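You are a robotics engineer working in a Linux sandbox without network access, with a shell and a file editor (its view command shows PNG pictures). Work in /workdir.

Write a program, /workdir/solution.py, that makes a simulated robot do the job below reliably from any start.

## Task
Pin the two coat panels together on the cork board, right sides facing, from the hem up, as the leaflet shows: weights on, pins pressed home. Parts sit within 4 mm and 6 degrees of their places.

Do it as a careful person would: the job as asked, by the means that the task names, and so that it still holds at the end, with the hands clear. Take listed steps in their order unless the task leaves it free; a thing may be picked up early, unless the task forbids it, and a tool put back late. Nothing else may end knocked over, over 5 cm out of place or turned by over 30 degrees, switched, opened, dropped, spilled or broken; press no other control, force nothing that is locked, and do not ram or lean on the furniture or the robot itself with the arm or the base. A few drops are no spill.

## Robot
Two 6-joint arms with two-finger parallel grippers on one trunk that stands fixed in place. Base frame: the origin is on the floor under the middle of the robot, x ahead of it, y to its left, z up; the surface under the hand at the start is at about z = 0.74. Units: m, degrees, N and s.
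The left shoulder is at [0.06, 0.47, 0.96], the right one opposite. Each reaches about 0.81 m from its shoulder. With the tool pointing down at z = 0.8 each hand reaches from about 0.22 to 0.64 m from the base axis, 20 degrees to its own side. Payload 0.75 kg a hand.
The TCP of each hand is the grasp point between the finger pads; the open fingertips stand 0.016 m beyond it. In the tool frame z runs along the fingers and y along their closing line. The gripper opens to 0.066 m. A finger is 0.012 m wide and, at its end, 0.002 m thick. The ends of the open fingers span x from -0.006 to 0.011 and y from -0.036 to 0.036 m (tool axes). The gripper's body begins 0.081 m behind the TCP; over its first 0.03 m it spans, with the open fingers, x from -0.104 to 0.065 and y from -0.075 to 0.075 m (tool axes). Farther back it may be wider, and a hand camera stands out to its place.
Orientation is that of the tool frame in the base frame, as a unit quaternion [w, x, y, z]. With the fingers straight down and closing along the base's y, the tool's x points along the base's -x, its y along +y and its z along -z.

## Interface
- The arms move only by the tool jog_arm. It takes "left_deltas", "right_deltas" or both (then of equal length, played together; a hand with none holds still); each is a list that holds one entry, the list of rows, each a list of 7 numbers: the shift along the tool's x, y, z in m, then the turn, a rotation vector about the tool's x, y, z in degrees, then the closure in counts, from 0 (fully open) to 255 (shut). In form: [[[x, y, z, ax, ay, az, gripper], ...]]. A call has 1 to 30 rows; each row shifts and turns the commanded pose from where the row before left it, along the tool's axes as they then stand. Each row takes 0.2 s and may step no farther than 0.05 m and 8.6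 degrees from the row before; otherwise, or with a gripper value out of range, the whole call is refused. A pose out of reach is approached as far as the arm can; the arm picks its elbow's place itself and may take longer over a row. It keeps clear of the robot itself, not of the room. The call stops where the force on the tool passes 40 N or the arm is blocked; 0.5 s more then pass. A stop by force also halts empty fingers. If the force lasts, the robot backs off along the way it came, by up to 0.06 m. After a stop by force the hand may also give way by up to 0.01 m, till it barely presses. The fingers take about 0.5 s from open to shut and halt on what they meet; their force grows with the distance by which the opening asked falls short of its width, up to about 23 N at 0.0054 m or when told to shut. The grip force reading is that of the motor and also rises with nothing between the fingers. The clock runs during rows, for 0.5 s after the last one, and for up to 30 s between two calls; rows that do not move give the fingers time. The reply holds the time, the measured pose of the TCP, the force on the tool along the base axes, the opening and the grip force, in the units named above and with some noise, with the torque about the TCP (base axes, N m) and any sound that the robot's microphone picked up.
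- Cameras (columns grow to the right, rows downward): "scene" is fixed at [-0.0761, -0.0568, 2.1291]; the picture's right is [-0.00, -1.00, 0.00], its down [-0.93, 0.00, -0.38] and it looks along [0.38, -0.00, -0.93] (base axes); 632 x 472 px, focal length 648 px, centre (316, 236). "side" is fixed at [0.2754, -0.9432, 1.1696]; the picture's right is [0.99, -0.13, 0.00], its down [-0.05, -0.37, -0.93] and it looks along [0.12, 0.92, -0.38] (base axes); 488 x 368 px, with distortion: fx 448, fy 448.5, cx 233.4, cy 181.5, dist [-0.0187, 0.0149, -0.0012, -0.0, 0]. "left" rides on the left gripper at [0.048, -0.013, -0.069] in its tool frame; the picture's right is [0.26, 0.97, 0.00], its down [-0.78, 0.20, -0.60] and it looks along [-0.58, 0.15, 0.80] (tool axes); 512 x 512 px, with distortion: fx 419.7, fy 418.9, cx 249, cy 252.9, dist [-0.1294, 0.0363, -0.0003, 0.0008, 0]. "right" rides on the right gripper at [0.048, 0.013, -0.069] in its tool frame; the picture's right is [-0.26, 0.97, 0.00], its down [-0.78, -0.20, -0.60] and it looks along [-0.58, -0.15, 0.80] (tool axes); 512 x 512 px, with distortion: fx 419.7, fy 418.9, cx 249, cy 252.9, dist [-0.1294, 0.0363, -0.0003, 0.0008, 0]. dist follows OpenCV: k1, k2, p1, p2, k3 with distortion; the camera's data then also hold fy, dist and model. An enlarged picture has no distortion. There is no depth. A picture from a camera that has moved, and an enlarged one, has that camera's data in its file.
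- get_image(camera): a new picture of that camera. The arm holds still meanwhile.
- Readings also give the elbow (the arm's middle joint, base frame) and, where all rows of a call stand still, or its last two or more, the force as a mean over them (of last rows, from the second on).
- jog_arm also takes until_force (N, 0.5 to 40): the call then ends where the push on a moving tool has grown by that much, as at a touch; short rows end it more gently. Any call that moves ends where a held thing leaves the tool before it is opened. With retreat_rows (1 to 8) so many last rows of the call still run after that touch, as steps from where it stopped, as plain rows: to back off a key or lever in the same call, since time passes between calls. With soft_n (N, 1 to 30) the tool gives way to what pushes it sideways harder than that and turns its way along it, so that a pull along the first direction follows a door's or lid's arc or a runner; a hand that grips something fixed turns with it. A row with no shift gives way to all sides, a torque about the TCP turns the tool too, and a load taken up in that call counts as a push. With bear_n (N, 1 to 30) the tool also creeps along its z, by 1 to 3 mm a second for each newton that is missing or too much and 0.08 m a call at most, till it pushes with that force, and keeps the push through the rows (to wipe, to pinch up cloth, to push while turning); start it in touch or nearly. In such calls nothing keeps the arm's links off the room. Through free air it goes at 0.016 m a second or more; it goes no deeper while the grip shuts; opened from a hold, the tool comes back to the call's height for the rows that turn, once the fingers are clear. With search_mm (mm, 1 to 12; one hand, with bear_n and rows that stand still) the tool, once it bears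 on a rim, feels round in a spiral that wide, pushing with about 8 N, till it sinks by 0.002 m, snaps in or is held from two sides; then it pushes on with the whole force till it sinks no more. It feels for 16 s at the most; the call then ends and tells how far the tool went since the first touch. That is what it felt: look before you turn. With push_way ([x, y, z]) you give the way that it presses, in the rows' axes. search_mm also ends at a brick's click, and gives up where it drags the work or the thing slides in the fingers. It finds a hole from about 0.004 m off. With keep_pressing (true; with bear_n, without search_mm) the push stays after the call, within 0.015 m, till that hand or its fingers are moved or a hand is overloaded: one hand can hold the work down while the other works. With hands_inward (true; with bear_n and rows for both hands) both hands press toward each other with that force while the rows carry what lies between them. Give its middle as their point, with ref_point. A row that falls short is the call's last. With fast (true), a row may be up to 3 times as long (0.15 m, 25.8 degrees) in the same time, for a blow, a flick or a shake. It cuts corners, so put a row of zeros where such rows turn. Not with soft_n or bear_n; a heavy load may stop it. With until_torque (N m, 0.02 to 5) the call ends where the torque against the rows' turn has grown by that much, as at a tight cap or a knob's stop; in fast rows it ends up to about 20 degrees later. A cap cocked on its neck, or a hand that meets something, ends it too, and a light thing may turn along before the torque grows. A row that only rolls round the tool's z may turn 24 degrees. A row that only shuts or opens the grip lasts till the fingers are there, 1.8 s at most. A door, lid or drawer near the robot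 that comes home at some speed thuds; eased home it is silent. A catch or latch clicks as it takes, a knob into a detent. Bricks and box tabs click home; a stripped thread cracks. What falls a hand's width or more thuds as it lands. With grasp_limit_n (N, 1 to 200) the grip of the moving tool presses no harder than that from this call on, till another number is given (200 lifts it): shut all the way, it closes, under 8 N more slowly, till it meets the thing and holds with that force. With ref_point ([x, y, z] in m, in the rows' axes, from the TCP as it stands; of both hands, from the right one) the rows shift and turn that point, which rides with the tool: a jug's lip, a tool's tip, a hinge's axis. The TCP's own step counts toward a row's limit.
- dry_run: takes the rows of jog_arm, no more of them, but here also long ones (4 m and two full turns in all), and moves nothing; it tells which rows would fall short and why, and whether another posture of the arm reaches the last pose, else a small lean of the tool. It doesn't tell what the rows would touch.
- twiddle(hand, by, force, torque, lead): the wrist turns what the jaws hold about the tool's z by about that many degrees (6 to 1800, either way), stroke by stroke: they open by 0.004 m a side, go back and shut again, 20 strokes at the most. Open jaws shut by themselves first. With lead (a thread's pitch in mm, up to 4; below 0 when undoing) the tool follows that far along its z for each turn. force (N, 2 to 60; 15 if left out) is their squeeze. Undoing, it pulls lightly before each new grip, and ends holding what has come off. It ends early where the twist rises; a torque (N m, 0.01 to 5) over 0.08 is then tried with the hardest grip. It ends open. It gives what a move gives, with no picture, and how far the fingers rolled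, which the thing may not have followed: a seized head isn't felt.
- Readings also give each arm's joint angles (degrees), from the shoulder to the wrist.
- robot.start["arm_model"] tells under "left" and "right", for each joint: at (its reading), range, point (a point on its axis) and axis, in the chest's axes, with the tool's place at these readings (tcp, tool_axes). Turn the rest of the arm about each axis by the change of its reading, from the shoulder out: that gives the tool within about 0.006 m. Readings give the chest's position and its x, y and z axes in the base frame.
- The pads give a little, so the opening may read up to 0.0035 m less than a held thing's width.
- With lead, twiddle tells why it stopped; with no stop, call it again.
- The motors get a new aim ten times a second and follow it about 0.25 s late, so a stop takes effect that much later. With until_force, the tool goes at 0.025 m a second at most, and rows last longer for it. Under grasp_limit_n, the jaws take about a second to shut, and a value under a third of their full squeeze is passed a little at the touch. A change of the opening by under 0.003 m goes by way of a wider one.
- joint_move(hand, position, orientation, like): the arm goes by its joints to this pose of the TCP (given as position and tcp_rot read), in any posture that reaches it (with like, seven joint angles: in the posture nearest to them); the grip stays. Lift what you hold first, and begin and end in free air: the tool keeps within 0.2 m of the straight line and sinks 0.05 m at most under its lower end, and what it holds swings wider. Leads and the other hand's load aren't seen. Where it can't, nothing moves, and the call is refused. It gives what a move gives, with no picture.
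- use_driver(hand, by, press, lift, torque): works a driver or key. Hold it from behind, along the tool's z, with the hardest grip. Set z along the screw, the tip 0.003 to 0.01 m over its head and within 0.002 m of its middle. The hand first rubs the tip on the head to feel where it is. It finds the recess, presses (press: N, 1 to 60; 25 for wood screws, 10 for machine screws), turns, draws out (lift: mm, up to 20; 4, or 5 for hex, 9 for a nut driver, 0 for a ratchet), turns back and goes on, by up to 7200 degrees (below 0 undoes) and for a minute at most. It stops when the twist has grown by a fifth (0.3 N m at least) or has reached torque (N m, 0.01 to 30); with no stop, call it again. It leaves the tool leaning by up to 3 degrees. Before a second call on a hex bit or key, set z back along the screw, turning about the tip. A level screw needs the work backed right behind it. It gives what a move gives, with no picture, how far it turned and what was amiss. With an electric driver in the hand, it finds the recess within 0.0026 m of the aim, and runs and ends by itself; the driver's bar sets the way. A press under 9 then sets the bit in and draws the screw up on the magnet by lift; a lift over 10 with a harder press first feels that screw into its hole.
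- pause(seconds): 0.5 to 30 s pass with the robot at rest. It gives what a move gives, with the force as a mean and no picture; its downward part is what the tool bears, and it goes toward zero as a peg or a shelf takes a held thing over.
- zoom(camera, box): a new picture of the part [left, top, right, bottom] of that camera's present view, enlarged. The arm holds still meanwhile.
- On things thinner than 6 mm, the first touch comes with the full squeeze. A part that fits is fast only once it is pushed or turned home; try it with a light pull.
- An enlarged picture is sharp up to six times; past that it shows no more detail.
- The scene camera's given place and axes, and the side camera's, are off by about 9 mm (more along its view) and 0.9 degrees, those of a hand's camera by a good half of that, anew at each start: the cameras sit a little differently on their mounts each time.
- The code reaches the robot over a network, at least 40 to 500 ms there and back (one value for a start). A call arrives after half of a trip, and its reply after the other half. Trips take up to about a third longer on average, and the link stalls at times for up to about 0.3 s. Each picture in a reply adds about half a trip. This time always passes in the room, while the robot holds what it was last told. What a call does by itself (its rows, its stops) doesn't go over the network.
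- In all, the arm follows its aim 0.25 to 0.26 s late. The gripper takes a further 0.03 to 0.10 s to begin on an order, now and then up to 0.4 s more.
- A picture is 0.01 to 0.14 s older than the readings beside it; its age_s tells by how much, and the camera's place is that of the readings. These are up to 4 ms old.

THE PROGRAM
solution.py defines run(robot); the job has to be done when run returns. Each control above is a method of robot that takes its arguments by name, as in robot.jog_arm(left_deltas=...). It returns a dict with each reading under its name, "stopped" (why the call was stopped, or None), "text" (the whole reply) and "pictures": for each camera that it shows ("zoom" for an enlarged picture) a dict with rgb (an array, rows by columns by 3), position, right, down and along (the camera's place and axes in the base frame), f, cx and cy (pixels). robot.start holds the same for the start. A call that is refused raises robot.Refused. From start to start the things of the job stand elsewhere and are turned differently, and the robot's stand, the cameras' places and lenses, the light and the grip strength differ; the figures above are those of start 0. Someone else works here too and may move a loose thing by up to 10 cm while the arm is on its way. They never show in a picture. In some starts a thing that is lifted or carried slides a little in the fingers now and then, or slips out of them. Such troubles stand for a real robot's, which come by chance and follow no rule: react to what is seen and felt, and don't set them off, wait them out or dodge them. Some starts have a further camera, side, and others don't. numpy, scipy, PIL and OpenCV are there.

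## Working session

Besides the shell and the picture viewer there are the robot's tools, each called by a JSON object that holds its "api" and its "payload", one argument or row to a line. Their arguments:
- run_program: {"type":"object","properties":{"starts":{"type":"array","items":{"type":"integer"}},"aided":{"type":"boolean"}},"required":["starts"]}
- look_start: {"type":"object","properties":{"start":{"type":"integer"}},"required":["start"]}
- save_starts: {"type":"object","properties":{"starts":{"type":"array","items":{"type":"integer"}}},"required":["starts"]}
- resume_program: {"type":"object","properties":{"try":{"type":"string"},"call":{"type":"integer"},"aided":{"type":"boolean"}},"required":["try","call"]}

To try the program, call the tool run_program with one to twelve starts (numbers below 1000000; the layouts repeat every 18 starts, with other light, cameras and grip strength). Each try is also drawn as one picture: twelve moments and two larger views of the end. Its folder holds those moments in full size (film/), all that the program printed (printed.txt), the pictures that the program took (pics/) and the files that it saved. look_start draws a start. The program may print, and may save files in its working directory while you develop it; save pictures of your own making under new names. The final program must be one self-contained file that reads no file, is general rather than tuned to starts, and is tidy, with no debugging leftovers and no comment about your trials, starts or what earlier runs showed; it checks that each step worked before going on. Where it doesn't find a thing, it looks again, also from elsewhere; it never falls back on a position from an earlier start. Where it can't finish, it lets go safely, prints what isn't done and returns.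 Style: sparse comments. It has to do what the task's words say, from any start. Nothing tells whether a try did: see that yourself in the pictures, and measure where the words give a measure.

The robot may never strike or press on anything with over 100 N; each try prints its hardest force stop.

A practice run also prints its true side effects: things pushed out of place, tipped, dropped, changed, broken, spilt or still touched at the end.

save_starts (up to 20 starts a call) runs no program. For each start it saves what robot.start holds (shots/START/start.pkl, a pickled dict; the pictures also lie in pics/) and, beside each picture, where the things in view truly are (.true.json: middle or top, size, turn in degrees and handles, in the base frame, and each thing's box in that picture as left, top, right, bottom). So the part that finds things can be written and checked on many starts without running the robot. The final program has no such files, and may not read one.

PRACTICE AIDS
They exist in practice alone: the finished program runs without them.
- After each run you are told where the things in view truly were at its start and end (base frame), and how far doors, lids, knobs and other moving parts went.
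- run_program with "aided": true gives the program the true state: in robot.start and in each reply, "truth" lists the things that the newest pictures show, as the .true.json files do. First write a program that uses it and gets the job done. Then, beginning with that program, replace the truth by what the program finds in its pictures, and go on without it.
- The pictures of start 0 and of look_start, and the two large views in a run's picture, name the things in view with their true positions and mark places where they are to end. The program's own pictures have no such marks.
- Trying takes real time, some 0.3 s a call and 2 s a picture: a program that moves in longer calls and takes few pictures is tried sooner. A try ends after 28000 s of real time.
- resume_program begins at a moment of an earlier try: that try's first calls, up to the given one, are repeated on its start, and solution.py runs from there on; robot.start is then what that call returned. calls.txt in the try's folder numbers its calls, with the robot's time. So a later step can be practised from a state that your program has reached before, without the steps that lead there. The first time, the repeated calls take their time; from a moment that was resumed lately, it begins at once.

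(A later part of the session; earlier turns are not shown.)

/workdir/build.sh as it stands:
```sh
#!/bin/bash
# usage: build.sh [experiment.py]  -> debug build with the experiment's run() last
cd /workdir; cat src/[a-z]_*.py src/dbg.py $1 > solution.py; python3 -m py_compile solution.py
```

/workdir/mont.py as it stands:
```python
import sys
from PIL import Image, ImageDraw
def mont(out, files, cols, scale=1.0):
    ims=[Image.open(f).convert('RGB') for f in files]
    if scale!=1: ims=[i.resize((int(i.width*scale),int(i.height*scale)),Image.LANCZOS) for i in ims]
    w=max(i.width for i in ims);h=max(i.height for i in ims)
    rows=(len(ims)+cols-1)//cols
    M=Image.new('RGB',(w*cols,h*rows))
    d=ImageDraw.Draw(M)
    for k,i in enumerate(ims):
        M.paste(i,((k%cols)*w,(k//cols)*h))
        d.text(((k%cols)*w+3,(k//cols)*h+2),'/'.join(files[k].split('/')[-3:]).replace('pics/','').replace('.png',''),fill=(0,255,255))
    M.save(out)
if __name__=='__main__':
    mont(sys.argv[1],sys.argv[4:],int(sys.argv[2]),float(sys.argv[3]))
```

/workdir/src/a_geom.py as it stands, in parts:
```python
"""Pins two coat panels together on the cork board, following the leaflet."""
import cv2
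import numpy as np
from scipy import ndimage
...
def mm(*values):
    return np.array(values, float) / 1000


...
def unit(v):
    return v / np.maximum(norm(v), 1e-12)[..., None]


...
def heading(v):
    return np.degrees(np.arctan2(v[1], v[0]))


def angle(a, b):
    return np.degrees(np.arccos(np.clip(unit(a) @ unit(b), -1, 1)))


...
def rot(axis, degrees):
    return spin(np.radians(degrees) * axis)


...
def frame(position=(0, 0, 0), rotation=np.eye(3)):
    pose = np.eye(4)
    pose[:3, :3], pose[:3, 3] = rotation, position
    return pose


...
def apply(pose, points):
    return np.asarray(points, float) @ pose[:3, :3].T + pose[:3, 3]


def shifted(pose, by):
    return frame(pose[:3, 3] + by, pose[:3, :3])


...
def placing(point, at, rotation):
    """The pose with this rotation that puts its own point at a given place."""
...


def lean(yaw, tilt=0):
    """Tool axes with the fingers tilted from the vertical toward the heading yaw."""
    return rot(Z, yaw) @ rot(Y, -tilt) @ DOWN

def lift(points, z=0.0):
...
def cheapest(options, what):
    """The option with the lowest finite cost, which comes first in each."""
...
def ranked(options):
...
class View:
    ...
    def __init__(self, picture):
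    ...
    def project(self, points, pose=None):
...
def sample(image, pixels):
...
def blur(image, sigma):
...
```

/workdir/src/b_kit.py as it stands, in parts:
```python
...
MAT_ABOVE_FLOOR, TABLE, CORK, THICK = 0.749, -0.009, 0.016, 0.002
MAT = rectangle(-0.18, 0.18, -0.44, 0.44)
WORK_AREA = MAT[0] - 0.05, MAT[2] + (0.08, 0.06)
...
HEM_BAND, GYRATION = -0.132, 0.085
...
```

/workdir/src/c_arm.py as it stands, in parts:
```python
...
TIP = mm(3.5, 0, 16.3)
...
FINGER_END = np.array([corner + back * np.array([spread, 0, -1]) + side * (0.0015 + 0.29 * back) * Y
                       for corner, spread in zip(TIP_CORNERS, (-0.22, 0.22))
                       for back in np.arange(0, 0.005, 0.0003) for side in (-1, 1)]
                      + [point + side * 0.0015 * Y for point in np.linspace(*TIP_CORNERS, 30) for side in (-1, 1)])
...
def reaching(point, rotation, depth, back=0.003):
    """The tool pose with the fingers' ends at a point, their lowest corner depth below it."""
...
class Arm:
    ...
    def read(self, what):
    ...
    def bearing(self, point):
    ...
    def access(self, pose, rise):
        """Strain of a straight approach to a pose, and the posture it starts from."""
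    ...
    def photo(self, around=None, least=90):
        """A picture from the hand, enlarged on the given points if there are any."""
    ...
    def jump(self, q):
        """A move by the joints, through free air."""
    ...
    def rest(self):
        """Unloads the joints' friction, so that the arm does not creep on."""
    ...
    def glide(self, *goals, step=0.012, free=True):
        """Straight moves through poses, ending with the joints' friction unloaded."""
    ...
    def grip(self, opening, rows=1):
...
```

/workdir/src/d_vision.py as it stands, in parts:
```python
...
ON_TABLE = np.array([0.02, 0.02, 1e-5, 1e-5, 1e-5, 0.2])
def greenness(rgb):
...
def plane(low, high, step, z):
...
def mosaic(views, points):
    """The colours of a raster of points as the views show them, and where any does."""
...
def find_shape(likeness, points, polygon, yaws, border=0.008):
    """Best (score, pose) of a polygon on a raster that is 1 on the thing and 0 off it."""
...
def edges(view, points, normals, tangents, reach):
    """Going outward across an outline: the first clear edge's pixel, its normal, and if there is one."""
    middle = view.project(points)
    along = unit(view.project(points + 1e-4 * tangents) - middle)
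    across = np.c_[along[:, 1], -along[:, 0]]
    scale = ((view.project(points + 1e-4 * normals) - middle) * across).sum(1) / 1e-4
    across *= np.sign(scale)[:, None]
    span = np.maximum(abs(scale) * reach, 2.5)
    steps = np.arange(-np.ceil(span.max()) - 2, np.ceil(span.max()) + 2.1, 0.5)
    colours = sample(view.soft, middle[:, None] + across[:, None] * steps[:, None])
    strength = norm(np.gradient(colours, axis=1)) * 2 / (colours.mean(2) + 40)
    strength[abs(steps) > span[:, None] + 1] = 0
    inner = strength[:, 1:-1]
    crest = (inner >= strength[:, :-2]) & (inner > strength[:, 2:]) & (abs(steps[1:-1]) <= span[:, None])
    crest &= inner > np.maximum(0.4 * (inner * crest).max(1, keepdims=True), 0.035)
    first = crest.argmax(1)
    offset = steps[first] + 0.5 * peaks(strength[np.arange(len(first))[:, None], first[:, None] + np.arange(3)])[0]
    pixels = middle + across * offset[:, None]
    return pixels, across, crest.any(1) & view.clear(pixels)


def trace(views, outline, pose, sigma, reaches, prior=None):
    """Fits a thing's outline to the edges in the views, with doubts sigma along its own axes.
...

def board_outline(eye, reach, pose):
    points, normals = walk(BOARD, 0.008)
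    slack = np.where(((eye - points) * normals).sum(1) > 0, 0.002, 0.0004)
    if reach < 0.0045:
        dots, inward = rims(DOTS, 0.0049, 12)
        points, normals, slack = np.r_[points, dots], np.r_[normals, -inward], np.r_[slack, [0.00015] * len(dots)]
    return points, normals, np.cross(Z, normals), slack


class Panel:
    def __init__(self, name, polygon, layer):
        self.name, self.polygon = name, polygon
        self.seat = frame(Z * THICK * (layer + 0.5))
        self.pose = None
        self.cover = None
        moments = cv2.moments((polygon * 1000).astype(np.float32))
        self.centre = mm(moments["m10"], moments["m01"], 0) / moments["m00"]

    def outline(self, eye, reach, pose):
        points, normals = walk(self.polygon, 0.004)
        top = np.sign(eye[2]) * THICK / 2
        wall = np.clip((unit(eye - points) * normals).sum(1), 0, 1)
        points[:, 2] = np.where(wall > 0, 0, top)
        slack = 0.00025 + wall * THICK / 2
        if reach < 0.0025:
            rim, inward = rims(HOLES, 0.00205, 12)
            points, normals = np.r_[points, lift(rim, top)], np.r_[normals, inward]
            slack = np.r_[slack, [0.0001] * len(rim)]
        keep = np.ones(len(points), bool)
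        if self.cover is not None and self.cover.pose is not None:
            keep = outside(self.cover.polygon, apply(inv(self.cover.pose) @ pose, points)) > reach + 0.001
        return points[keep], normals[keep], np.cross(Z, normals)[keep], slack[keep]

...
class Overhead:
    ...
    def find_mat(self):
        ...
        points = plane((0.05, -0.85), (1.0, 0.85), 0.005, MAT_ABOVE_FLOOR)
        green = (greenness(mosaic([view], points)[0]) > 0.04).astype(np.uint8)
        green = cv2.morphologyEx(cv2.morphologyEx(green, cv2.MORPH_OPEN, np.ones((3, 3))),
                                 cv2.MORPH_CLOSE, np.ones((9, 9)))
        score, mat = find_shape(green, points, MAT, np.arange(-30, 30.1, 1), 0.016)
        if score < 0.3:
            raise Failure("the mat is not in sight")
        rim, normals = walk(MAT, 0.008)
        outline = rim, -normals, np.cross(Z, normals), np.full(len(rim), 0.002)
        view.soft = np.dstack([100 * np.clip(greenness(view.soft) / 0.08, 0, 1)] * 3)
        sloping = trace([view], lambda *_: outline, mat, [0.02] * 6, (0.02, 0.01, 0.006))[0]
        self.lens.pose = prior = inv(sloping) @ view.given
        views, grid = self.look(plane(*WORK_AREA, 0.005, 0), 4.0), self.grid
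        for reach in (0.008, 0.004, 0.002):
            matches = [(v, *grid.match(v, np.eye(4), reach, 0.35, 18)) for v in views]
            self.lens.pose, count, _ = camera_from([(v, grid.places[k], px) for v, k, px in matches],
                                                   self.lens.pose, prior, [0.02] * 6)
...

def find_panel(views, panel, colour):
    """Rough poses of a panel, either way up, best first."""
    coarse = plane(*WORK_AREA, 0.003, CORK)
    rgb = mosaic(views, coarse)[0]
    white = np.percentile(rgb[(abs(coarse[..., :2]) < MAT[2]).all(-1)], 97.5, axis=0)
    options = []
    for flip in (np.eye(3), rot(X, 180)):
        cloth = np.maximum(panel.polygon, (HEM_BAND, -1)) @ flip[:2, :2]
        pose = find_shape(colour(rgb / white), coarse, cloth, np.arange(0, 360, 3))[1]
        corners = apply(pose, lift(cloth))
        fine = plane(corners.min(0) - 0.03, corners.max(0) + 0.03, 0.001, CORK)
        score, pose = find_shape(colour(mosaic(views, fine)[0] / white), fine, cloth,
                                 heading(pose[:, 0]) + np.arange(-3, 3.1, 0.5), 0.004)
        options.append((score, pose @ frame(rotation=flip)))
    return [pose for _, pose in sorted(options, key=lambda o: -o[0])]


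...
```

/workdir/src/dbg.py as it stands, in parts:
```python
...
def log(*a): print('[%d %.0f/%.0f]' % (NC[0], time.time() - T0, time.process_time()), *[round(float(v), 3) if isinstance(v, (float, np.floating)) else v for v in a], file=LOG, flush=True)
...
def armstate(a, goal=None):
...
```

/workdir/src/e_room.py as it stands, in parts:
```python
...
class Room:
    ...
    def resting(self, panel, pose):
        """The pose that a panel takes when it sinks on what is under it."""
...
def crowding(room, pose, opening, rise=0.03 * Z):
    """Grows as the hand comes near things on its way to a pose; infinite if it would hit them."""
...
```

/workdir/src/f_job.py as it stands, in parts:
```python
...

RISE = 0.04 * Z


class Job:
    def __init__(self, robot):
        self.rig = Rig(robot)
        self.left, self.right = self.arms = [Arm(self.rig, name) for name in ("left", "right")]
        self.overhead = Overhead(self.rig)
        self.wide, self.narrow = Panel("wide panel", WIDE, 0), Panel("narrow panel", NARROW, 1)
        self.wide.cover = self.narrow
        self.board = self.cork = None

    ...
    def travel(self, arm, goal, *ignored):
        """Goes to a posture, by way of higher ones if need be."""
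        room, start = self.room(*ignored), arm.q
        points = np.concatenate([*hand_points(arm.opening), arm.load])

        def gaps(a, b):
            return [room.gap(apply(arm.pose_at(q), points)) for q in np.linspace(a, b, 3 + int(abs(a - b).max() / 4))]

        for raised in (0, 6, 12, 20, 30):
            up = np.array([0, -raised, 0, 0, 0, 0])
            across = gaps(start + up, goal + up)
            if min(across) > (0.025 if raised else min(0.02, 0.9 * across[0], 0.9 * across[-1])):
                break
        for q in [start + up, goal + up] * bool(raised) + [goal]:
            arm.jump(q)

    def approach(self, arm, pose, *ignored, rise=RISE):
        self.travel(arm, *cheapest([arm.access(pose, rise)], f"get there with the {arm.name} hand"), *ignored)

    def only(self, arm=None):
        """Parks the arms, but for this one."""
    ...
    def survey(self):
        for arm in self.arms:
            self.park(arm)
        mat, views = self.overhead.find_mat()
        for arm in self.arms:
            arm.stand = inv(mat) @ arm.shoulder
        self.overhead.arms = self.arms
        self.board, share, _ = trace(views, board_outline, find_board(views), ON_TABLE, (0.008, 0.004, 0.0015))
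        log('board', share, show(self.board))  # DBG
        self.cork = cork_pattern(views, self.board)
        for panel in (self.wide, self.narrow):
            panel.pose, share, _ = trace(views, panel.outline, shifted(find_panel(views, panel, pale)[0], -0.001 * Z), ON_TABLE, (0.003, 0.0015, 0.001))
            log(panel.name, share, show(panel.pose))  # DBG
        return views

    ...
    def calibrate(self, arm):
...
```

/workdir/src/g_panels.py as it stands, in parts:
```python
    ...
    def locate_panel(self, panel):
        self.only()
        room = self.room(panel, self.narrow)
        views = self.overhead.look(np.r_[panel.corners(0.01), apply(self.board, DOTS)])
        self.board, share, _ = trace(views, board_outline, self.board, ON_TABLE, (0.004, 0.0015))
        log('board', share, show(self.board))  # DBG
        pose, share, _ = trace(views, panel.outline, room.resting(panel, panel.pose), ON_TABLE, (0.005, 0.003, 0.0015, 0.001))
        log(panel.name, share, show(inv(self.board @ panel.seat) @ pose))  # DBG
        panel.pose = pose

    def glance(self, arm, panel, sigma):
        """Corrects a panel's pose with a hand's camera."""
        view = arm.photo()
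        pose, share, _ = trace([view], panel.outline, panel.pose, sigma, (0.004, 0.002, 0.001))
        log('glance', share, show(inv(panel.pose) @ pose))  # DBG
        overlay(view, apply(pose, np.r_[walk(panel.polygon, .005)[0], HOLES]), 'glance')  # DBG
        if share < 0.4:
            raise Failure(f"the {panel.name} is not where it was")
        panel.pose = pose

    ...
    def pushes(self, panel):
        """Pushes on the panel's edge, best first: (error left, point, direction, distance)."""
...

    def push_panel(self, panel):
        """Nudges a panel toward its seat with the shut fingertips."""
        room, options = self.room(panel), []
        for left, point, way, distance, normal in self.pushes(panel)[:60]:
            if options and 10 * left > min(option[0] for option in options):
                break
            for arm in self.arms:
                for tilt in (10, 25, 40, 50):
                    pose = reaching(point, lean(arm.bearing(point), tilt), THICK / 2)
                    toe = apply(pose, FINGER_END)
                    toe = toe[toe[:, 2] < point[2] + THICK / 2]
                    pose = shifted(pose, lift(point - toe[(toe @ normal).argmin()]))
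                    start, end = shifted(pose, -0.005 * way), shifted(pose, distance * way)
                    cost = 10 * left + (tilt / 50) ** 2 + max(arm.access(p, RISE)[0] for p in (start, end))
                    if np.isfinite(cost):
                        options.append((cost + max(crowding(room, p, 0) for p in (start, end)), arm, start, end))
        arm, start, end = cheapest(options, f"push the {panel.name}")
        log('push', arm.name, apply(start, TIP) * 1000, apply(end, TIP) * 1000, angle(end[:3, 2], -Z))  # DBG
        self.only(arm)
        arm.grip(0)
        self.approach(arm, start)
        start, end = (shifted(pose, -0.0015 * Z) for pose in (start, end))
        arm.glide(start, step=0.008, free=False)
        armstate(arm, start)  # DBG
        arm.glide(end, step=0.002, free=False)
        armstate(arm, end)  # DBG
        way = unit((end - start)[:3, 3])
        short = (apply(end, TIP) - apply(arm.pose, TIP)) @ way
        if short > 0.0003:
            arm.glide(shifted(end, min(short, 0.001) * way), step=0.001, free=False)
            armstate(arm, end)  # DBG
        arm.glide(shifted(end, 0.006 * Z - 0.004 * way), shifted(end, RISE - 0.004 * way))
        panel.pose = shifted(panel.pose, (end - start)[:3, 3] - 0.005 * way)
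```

```bash
cd /workdir && ./L | tail -n +19; d=$(ls -d runs/* | tail -1); python3 mont.py tmp/m.png 5 0.62 $(ls $d/k*.png | tail -6) $(ls $d/pics/*zoom.png | tail -4)
```

```text
[64 124/21] STOPPED joint_move stopped (left hand): the force on the tool passed its limit at 40 N (the re
[64 124/21] at [-60.92 54.4 43.81 42.15 59.51 -76. ] to [-60.96 38.23 42.91 42.29 59.55 -75.76] [-3.8, 7.9, -0.9]
[69 129/21] board 0.988 [ 0. -0. 16.] [ 0. -0. -0.]
[69 129/21] wide panel 1.0 [ 1.1 6.8 -0. ] [ 0. 0. -0.]
[69 129/21] off 6.929
[69 129/21] cheapest push the wide panel 0.694
[69 129/21] push left [-18.45 47.37 16.87] [-19.47 35.55 16.87] 10.0
[70 130/21] cheapest get there with the left hand 0.025
[74 135/22] left q [-51.8 53.3 58.5 -0.2 58.3 1.1] tip [-17.7 46.7 17.3] ('miss', [0.8, -0.7, 2.0], [-0.1, -0.1, -0.1]) F [5.5, -8.0, -1.2] open 0.0 18.0
[75 141/22] left q [-52.5 55.4 54.3 0.3 60.2 -0.1] tip [-16.6 35.6 17.9] ('miss', [2.9, 0.0, 2.6], [-0.1, -0.4, 0.2]) F [2.7, -2.9, 2.7] open 0.0 18.2
[81 148/22] board 0.992 [ 0. -0.1 16. ] [ 0. -0. -0.]
[81 148/22] wide panel 1.0 [ 0.4 3.8 -0. ] [0. 0. 0.1]
[81 148/22] off 3.946
[81 148/22] cheapest push the wide panel 0.436
[81 148/22] push left [-19.1 44.28 16.87] [-19.84 35.52 16.87] 10.0
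[81 148/22] cheapest get there with the left hand 0.025
[85 153/22] left q [-52. 53.5 58. 0.1 58.6 1.1] tip [-17.5 45.4 17.8] ('miss', [1.6, 1.1, 2.5], [0.1, -0.3, -0.1]) F [-6.2, 7.7, 0.2] open 0.0 17.8
[86 158/22] left q [-52.6 55.5 54.2 0.1 60.2 0.1] tip [-17.6 34.6 17.7] ('miss', [2.2, -0.9, 2.4], [-0.2, -0.3, 0.2]) F [3.6, -3.8, 0.6] open 0.0 18.3
[92 165/22] board 0.984 [ 0.1 -0.1 16. ] [ 0. -0. -0.]
[92 165/22] wide panel 0.882 [-0.3 1.3 -0. ] [-0. 0. -0.]
[92 165/22] off 1.308
[92 169/26] cheapest turn the narrow panel over 3.038
[92 169/26] turn right [ 3.5 -22.2 -8.3] [ -0. -0. -175.1] [-70.6 -30.3 9.6] [-169. -9.8 -54.9] [-70.9 36.1 211. ] [-89.4 11.8 -11.8]
[93 171/26] cheapest get there with the right hand 0.042
[96 174/26] glance 0.994 [-0.4 -0.2 -0.6] [-0.3 -0.2 0.1]
[97 175/26] right q [32.8 35.8 95.3 -2.8 49.1 36. ] tip [ 0. -193.1 7.5] ('miss', [0.3, 0.8, -0.0], [0.1, 0.2, 0.1]) F [-5.0, -3.4, -0.6] open 0.048 0.0
[100 182/26] glance 0.946 [ 0.8 -0.4 0.2] [0.1 0.3 0. ]
[101 183/26] cheapest get there with the right hand 0.198
[103 186/27] REFUSED joint_move it found no way there; nothing moved
[106 193/27] cheapest get there with the left hand 0.421
[108 198/27] glance 0.839 [ 0.2 0.3 -0.3] [ 0.5 0.1 -0.1]
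[110 201/27] glance 0.847 [0.5 0. 0.5] [ 0.2 -0.3 0.1]
[111 203/27] left q [-56.7 12.7 128.1 16.1 -46.9 76.6] tip [-127.8 48.5 240. ] ('miss', [0.4, 0.1, -0.3], [0.1, -0.0, -0.0]) F [0.0, 0.4, -1.9] open 0.061 0.0
[116 214/27] glance 0.842 [ 0.1 -0.6 -0.3] [ 0.2 -0.1 -0.5]
[116 214/27] cheapest lay the narrow panel down 1.282
[116 214/27] cheapest get there with the left hand 0.999
[117 215/27] REFUSED joint_move it found no way there; nothing moved
[120 224/27] glance 0.455 [-5.2 -0.6 -7.2] [ 6.3 0.6 -0.1]
[121 226/27] left q [-69.1 59.9 51.7 39.1 59.6 85.1] tip [-48.4 -24.5 27.4] ('miss', [0.5, -0.2, -0.5], [-0.2, -0.1, 0.2]) F [0.2, -1.1, 0.4] open 0.044 22.2
[122 228/27] left q [-69.4 60.5 50.3 38.4 60.7 85.9] tip [-52.2 -27.4 27.3] ('miss', [0.3, 0.4, -0.6], [0.2, 0.3, 0.1]) F [-1.7, 4.6, -0.8] open 0.044 22.2
[123 229/27] left q [-69.5 60.3 51.2 39.4 59.7 84.7] tip [-51.7 -27.9 26.2] ('miss', [0.8, -0.1, -1.6], [-0.3, -0.3, 0.0]) F [0.2, 0.4, 0.2] open 0.044 21.7
[124 231/27] left q [-69.5 60.3 50.4 38.6 60.6 85.7] tip [-52.7 -28.4 29.1] ('miss', [-0.3, -0.6, 1.3], [-0.0, 0.1, 0.0]) F [1.2, -2.2, -0.5] open 0.044 21.9
[125 232/27] left q [-69.6 60.3 50.5 39.1 60.5 85.4] tip [-52.6 -29. 29.6] ('miss', [-0.1, -1.1, 1.8], [-0.0, -0.3, -0.1]) F [1.9, -2.4, 0.0] open 0.044 21.8
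[125 232/27] let go at [-0. -1.2 2. ] [-0. -0.3 -0.1]
[132 240/27] board 0.99 [ 0. -0.2 16. ] [ 0. -0. -0.]
[132 240/27] narrow panel 0.854 [ 3.3 0.2 -0. ] [-0. 0. -0.5]
[132 240/27] off 3.131
[132 240/28] cheapest push the narrow panel 1.791
[132 240/28] push right [160.08 -1.85 21.22] [152.36 2.07 21.22] 40.0
[133 241/28] cheapest get there with the right hand 0.02
[137 247/28] right q [39.4 57.1 59.8 -2.8 22.5 -1.3] tip [161. -1.4 22.2] ('miss', [0.9, 0.4, 2.5], [0.1, -0.3, 0.1]) F [3.7, 3.1, 0.1] open 0.0 16.7
[138 254/28] right q [40.1 56.4 61.6 -4.4 21.4 0.7] tip [154. 0.6 20.7] ('miss', [1.7, -1.5, 1.0], [-0.0, -0.4, -0.0]) F [2.9, 2.0, -1.1] open 0.0 16.7
[139 264/28] right q [40.1 56.4 61.6 -4. 21.5 0.4] tip [153.8 1. 20.8] ('miss', [1.4, -1.1, 1.0], [0.1, -0.3, -0.0]) F [-0.9, -2.3, -0.9] open 0.0 16.5
[145 275/28] board 0.981 [ 0. -0.2 16. ] [ 0. -0. -0.]
[145 275/28] narrow panel 0.933 [-0. 1. -0.] [-0. 0. -0.3]
[145 275/28] off 1.566
[145 275/28] cheapest push the narrow panel 0.896
[145 275/28] push left [-44.22 5.21 18.87] [-43.43 -0.89 18.87] 10.0
[146 276/28] cheapest get there with the left hand 0.026
[150 284/29] left q [-56.2 58. 48.9 -0.2 63.4 1. ] tip [-44.4 4.9 19.3] ('miss', [-0.2, -0.3, 1.9], [-0.1, 0.0, -0.1]) F [-2.4, 3.0, 2.1] open 0.0 17.2
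[151 294/29] left q [-56.5 59.6 45.5 -0. 65.1 0.5] tip [-43.3 -0.5 19.3] ('miss', [0.2, 0.4, 1.9], [0.0, -0.0, 0.1]) F [-1.2, 0.6, -1.5] open 0.0 17.5
[152 303/29] left q [-56.5 59.8 45.2 -0.4 64.9 0.9] tip [-43.2 -2.8 19.5] ('miss', [0.2, -1.9, 2.1], [-0.4, 0.0, -0.3]) F [-1.2, 0.6, 0.5] open 0.0 16.7
[158 312/29] board 0.986 [-0. -0.2 16. ] [ 0. -0. -0.]
[158 312/29] narrow panel 0.963 [-0.1 1.8 -0. ] [-0. 0. -0.3]
[158 312/29] off 2.442
```

View /workdir/tmp/m.png

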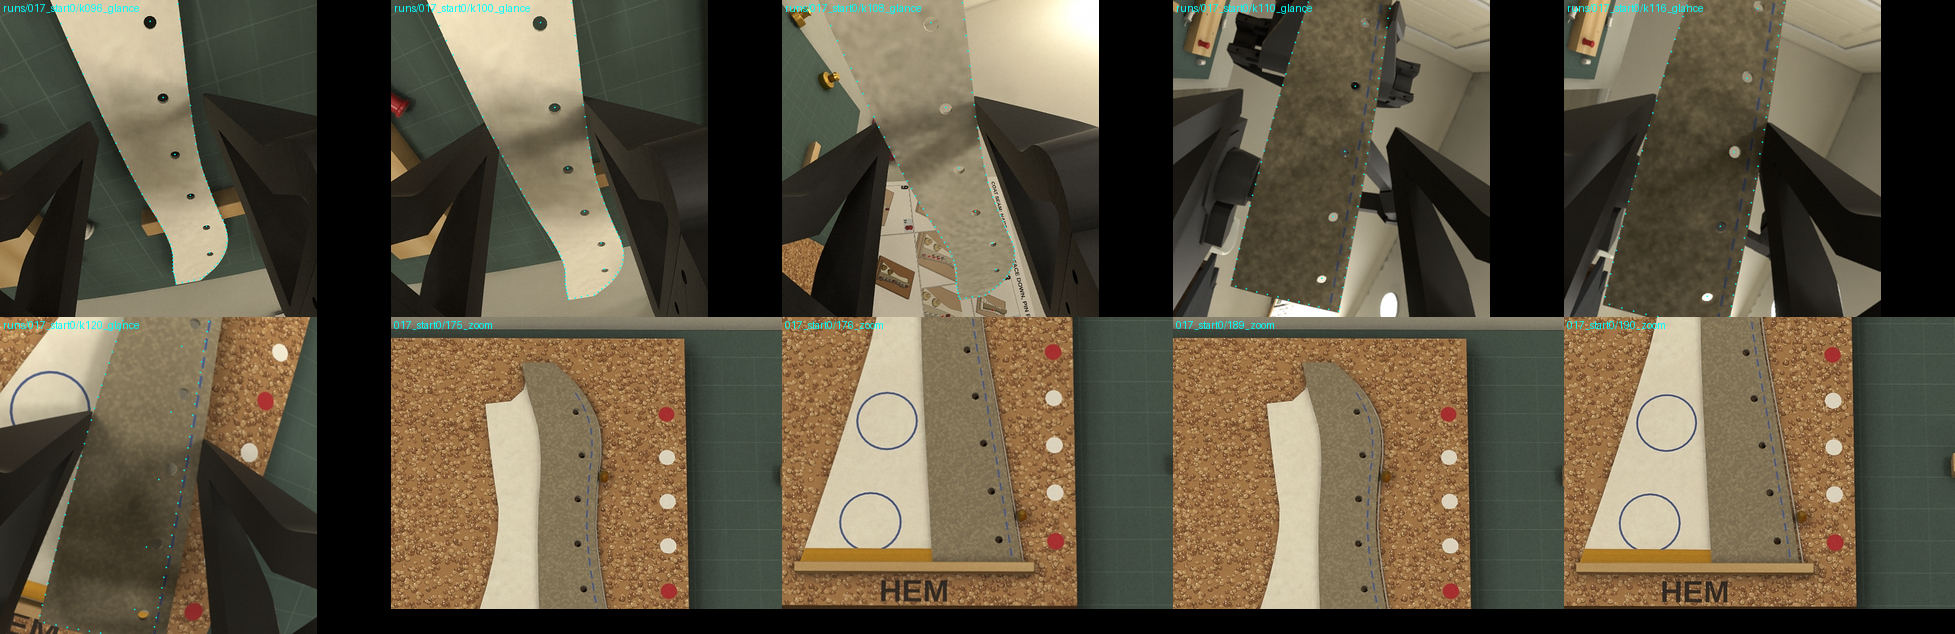

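```bash
cd /workdir && python3 - <<'E'
p='src/d_vision.py'; s=open(p).read()
s=s.replace('''    along = unit(view.project(points + 1e-4 * tangents) - middle)
    across = np.c_[along[:, 1], -along[:, 0]]
''','''    along = view.project(points + tangents) - middle
    across = unit(np.c_[along[:, 1], -along[:, 0]])
''')
s=s.replace('''    colours = sample(view.soft, middle[:, None] + across[:, None] * steps[:, None])
''','''    lines = middle[:, None] + across[:, None] * steps[:, None]
    colours = np.mean([sample(view.soft, lines + k * along[:, None]) for k in np.linspace(-1, 1, 7)], 0)
''')
s=s.replace('''    return points, normals, np.cross(Z, normals), slack

''','''    return points, normals, np.cross(Z, normals) * np.clip(4 * slack, 0, 0.003)[:, None], slack

''')
s=s.replace('''        return points[keep], normals[keep], np.cross(Z, normals)[keep], slack[keep]''','''        tangents = np.cross(Z, normals) * np.where(slack > 0.0002, 0.0018, 0.0003)[:, None]
        return points[keep], normals[keep], tangents[keep], slack[keep]''')
s=s.replace("outline = rim, -normals, np.cross(Z, normals), np","outline = rim, -normals, 0.003 * np.cross(Z, normals), np")
s=s.replace('''def board_outline(''','''def retrace(views, outline, poses, sigma, enough=0.8):
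    """Traces from one guess after another, ever more widely, till the outline fits: (pose, share)."""
    best = poses[0], 0.0
    for reaches in (mm(1.5, 1), mm(3, 1.5, 1), mm(6, 3, 1.5, 1)):
        for guess in poses:
            pose, share, _ = trace(views, outline, guess, sigma, reaches)
            if share > best[1] + 0.03:
                best = pose, share
            if share > enough:
                return trace(views, outline, pose, sigma, mm(1), guess)[:2]
    return best


def board_outline(''')
a=s.index('def find_panel('); 
s=s[:a]+'''def find_panel(views, panel):
    """Rough poses of a panel, either way up, best first."""
    coarse = plane(*WORK_AREA, 0.003, CORK)
    rgb = mosaic(views, coarse)[0]
    white = np.percentile(rgb[(abs(coarse[..., :2]) < MAT[2]).all(-1)], 98.5, axis=0)
    options = []
    for flip, colour in zip((np.eye(3), rot(X, 180)), (drab, pale) if panel.face_down else (pale, drab)):
        cloth = np.maximum(panel.polygon, (HEM_BAND if colour is pale else -1, -1)) @ flip[:2, :2]
        pose = find_shape(colour(rgb / white), coarse, cloth, np.arange(0, 360, 3))[1]
        corners = apply(pose, lift(cloth))
        fine = plane(corners.min(0) - 0.03, corners.max(0) + 0.03, 0.001, CORK)
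        score, pose = find_shape(colour(blur(mosaic(views, fine)[0], 1) / white), fine, cloth,
                                 heading(pose[:, 0]) + np.arange(-3, 3.1, 0.5), 0.004)
        options.append((-score, pose @ frame(rotation=flip)))
    return [pose for _, pose in ranked(options)]


def pale(rgb):
    return np.clip((rgb[..., 2] - 0.6) / 0.25, 0, 1)


def drab(rgb):
    return (abs(greenness(rgb) + 0.03) < 0.05) & (rgb[..., 1] > 0.3) & (rgb[..., 2] < 0.62)
'''
s=s.replace('''    def __init__(self, name, polygon, layer):
        self.name, self.polygon = name, polygon
        self.seat = frame(Z * THICK * (layer + 0.5))''','''    def __init__(self, name, polygon, face_down):
        self.name, self.polygon, self.face_down = name, polygon, face_down
        self.seat = frame(Z * THICK * (face_down + 0.5))''')
open(p,'w').write(s)

p='src/f_job.py'; s=open(p).read()
a=s.index('        for raised in (0, 6'); b=s.index('    def approach(')
s=s[:a]+'''        for part in (0, 0.15, 0.3, 0.5, 0.8):
            via = [q + part * np.r_[0, TUCKED - q[1:3], 0, 0, 0] for q in (start, goal)]
            across = gaps(*via)
            if min(across) > (0.02 if part else min(0.02, 0.8 * across[0], 0.8 * across[-1])):
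                break
        for q in via * bool(part) + [goal]:
            arm.jump(q)

'''+s[b:]
s=s.replace("RISE = 0.04 * Z\n","RISE = 0.04 * Z\nTUCKED = np.array([-5, 100])\n").replace('WIDE, 0)','WIDE, False)').replace('NARROW, 1)','NARROW, True)').replace("panel, pale)","panel)")
open(p,'w').write(s)

p='src/g_panels.py'; s=open(p).read()
s=s.replace("pose, share, _ = trace(views, panel.outline, room.resting(panel, panel.pose), ON_TABLE, (0.005, 0.003, 0.0015, 0.001))","pose, share = retrace(views, panel.outline, [room.resting(panel, panel.pose)], ON_TABLE)")
s=s.replace("pose, share, _ = trace([view], panel.outline, panel.pose, sigma, (0.004, 0.002, 0.001))","pose, share = retrace([view], panel.outline, [panel.pose], sigma)")
a=s.index('    def push_panel(')
s=s[:a]+'''    def push_panel(self, panel):
        """Nudges a panel toward its seat with the shut fingertips."""
        room, options = self.room(panel), []
        for left, point, way, distance, normal in self.pushes(panel)[:80]:
            if options and 10 * left + 0.5 > min(option[0] for option in options):
                break
            for arm, tilt, turn in product(self.arms, (0, 25, 40, 50), (-30, 0, 30)):
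                pose = reaching(point, lean(arm.bearing(point) + turn, tilt), THICK / 2)
                toe = apply(pose, FINGER_END) - point
                low, high = (min(toe[toe[:, 2] < height], key=normal.dot) for height in (0, THICK / 2))
                pose = shifted(pose, -lift(low + high) / 2)
                start, end = shifted(pose, -0.005 * way), shifted(pose, (distance + 0.0003) * way)
                cost = 10 * left + ((low - high) @ normal / 0.001) ** 2 + max(arm.access(p, RISE)[0] for p in (start, end))
                if np.isfinite(cost):
                    options.append((cost + max(crowding(room, p, 0) for p in (start, end)), arm, start, end, way))
        arm, start, end, way = cheapest(options, f"push the {panel.name}")
        log('push', arm.name, apply(start, TIP) * 1000, apply(end, TIP) * 1000, angle(end[:3, 2], -Z))  # DBG
        self.only(arm)
        arm.grip(0)
        self.approach(arm, start)
        arm.glide(shifted(start, -0.003 * Z), step=0.008, free=False)
        armstate(arm, start)  # DBG
        aim = shifted(end, -0.003 * Z)
        for _ in range(4):
            arm.glide(aim, step=0.003, free=False)
            armstate(arm, end)  # DBG
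            short = (apply(end, TIP) - apply(arm.pose, TIP)) @ way
            if short < 0.0003:
                break
            aim = shifted(aim, min(short, 0.001) * way)
        arm.glide(shifted(end, 0.006 * Z - 0.004 * way), shifted(end, RISE - 0.004 * way))
        panel.pose = shifted(panel.pose, (end - start)[:3, 3] - 0.005 * way)
'''
open(p,'w').write(s)
p='src/a_geom.py'; s=open(p).read()
s=s.replace("import cv2\n","from itertools import product\n\nimport cv2\n")
open(p,'w').write(s)
E
cat > exp/e5.py <<'E'
def run(robot):
    job = Job(robot); views = job.survey(); out = []
    for arm, Ps, size in ((job.right, mm((144, -340, 5.5), (-143, -368, 5.5), (-110, -313, 24)), .018), (job.left, mm((56, 388, 16), (-48, 451, 14)), .026)):
        job.only(arm); job.calibrate(arm)
        for P in Ps:
            for yaw, tilt in ((0, -30), (0, 40), (60, 20)):
                pose = placing(TIP, P + .03 * Z, lean(arm.bearing(P) + yaw, tilt))
                pose = shifted(pose, lift(-pose[:3, 2] * .03))
                if arm.access(pose, RISE)[1] is None: continue
                job.approach(arm, pose, rise=.001 * Z); arm.rest()
                out.append((P, arm.photo(P + size * np.r_[np.eye(3), -np.eye(3)])))
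    pickle.dump([(P, v.__dict__) for P, v in out], open('close.pkl', 'wb'))
E
./build.sh exp/e5.py
```

```text
(no output)
```

{"api": "run_program", "payload": {
  "starts": [0]
}}

```text
start 0: the program ran to its end; ended at 171 s after 101 calls; force stops 0; side effects: none; picture: runs/018_start0/film.png
truly, at the start (base frame, m): trial side panel middle [0.443, 0.176, 0.764], turned -90.0 degrees; trial front panel middle [0.443, -0.229, 0.764], turned 90.0 degrees; brass cloth weight middle [0.392, 0.411, 0.762], turned 128.0 degrees; brass cloth weight middle [0.496, 0.348, 0.765], turned -176.0 degrees; push pin middle [0.33, -0.353, 0.768], turned -90.0 degrees; push pin middle [0.297, -0.408, 0.754], turned -176.0 degrees; push pin middle [0.36, -0.314, 0.754], turned 72.0 degrees; push pin middle [0.381, -0.463, 0.754], turned 99.0 degrees; push pin middle [0.415, -0.324, 0.754], turned 121.0 degrees; push pin middle [0.498, -0.461, 0.754], turned -70.0 degrees; push pin middle [0.501, -0.312, 0.754], turned 114.0 degrees; push pin middle [0.537, -0.436, 0.754], turned 64.0 degrees; push pin middle [0.584, -0.38, 0.754], turned 54.0 degrees; pinning board middle [0.44, -0.04, 0.761], turned -90.0 degrees; seam kit board middle [0.44, -0.04, 0.752], turned -90.0 degrees
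truly, at the end (base frame, m): trial side panel middle [0.443, 0.176, 0.764], turned -90.0 degrees; trial front panel middle [0.443, -0.229, 0.764], turned 90.0 degrees; brass cloth weight middle [0.392, 0.411, 0.762], turned 128.0 degrees; brass cloth weight middle [0.496, 0.348, 0.765], turned -176.0 degrees; push pin middle [0.33, -0.353, 0.768], turned -90.0 degrees; push pin middle [0.297, -0.408, 0.754], turned -176.0 degrees; push pin middle [0.36, -0.314, 0.754], turned 72.0 degrees; push pin middle [0.381, -0.463, 0.754], turned 99.0 degrees; push pin middle [0.415, -0.324, 0.754], turned 121.0 degrees; push pin middle [0.498, -0.461, 0.754], turned -70.0 degrees; push pin middle [0.501, -0.312, 0.754], turned 114.0 degrees; push pin middle [0.537, -0.436, 0.754], turned 64.0 degrees; push pin middle [0.584, -0.38, 0.754], turned 54.0 degrees; red top middle [0.776, 0.468, 0.772], its own corners (two of the hem, then the upper outer ends) [[0.78, 0.389, 0.741], [0.772, 0.461, 0.741], [0.874, 0.517, 0.741], [0.699, 0.413, 0.741]], the middle of its top edge [0.798, 0.552, 0.745], 21% lying open; pinning board middle [0.44, -0.04, 0.761], turned -90.0 degrees
```

```bash
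cd /workdir && ./L cheapest | tail -n 5; d=$(ls -d runs/* | tail -1); python3 mont.py tmp/m.png 5 0.75 $(ls $d/pics/*zoom.png | tail -15)
```

```text
[67 82/19] fix left [-66. 41. 63. 29. 64. -73.] 90 26 116 doubt 0.4 surprise [0.2 0.3 0. ] [-0. -0.1 -0.1]
[69 86/20] fix left [ 11. 41. 70. -33. 90. 89.] 0 58 58 doubt 0.8 surprise [-0.6 -1.5 -0. ] [-0.1 -0.1 -0. ]
[71 89/20] fix left [ 10. -5. 139. -41. 49. 110.] 0 84 84 doubt 0.4 surprise [-0.3 -0.4 -0. ] [-0.1 0.1 0. ]
[73 94/21] fix left [ -61. 35. 81. 31. 89. -169.] 0 61 60 doubt 0.3 surprise [-0. -0.3 -0.1] [-0.1 0.1 0.1]
[75 99/22] fix left [ -5. 52. 50. -16. 113. 118.] 0 79 79 doubt 0.3 surprise [0.2 0. 0.1] [-0. -0.1 -0. ]
```

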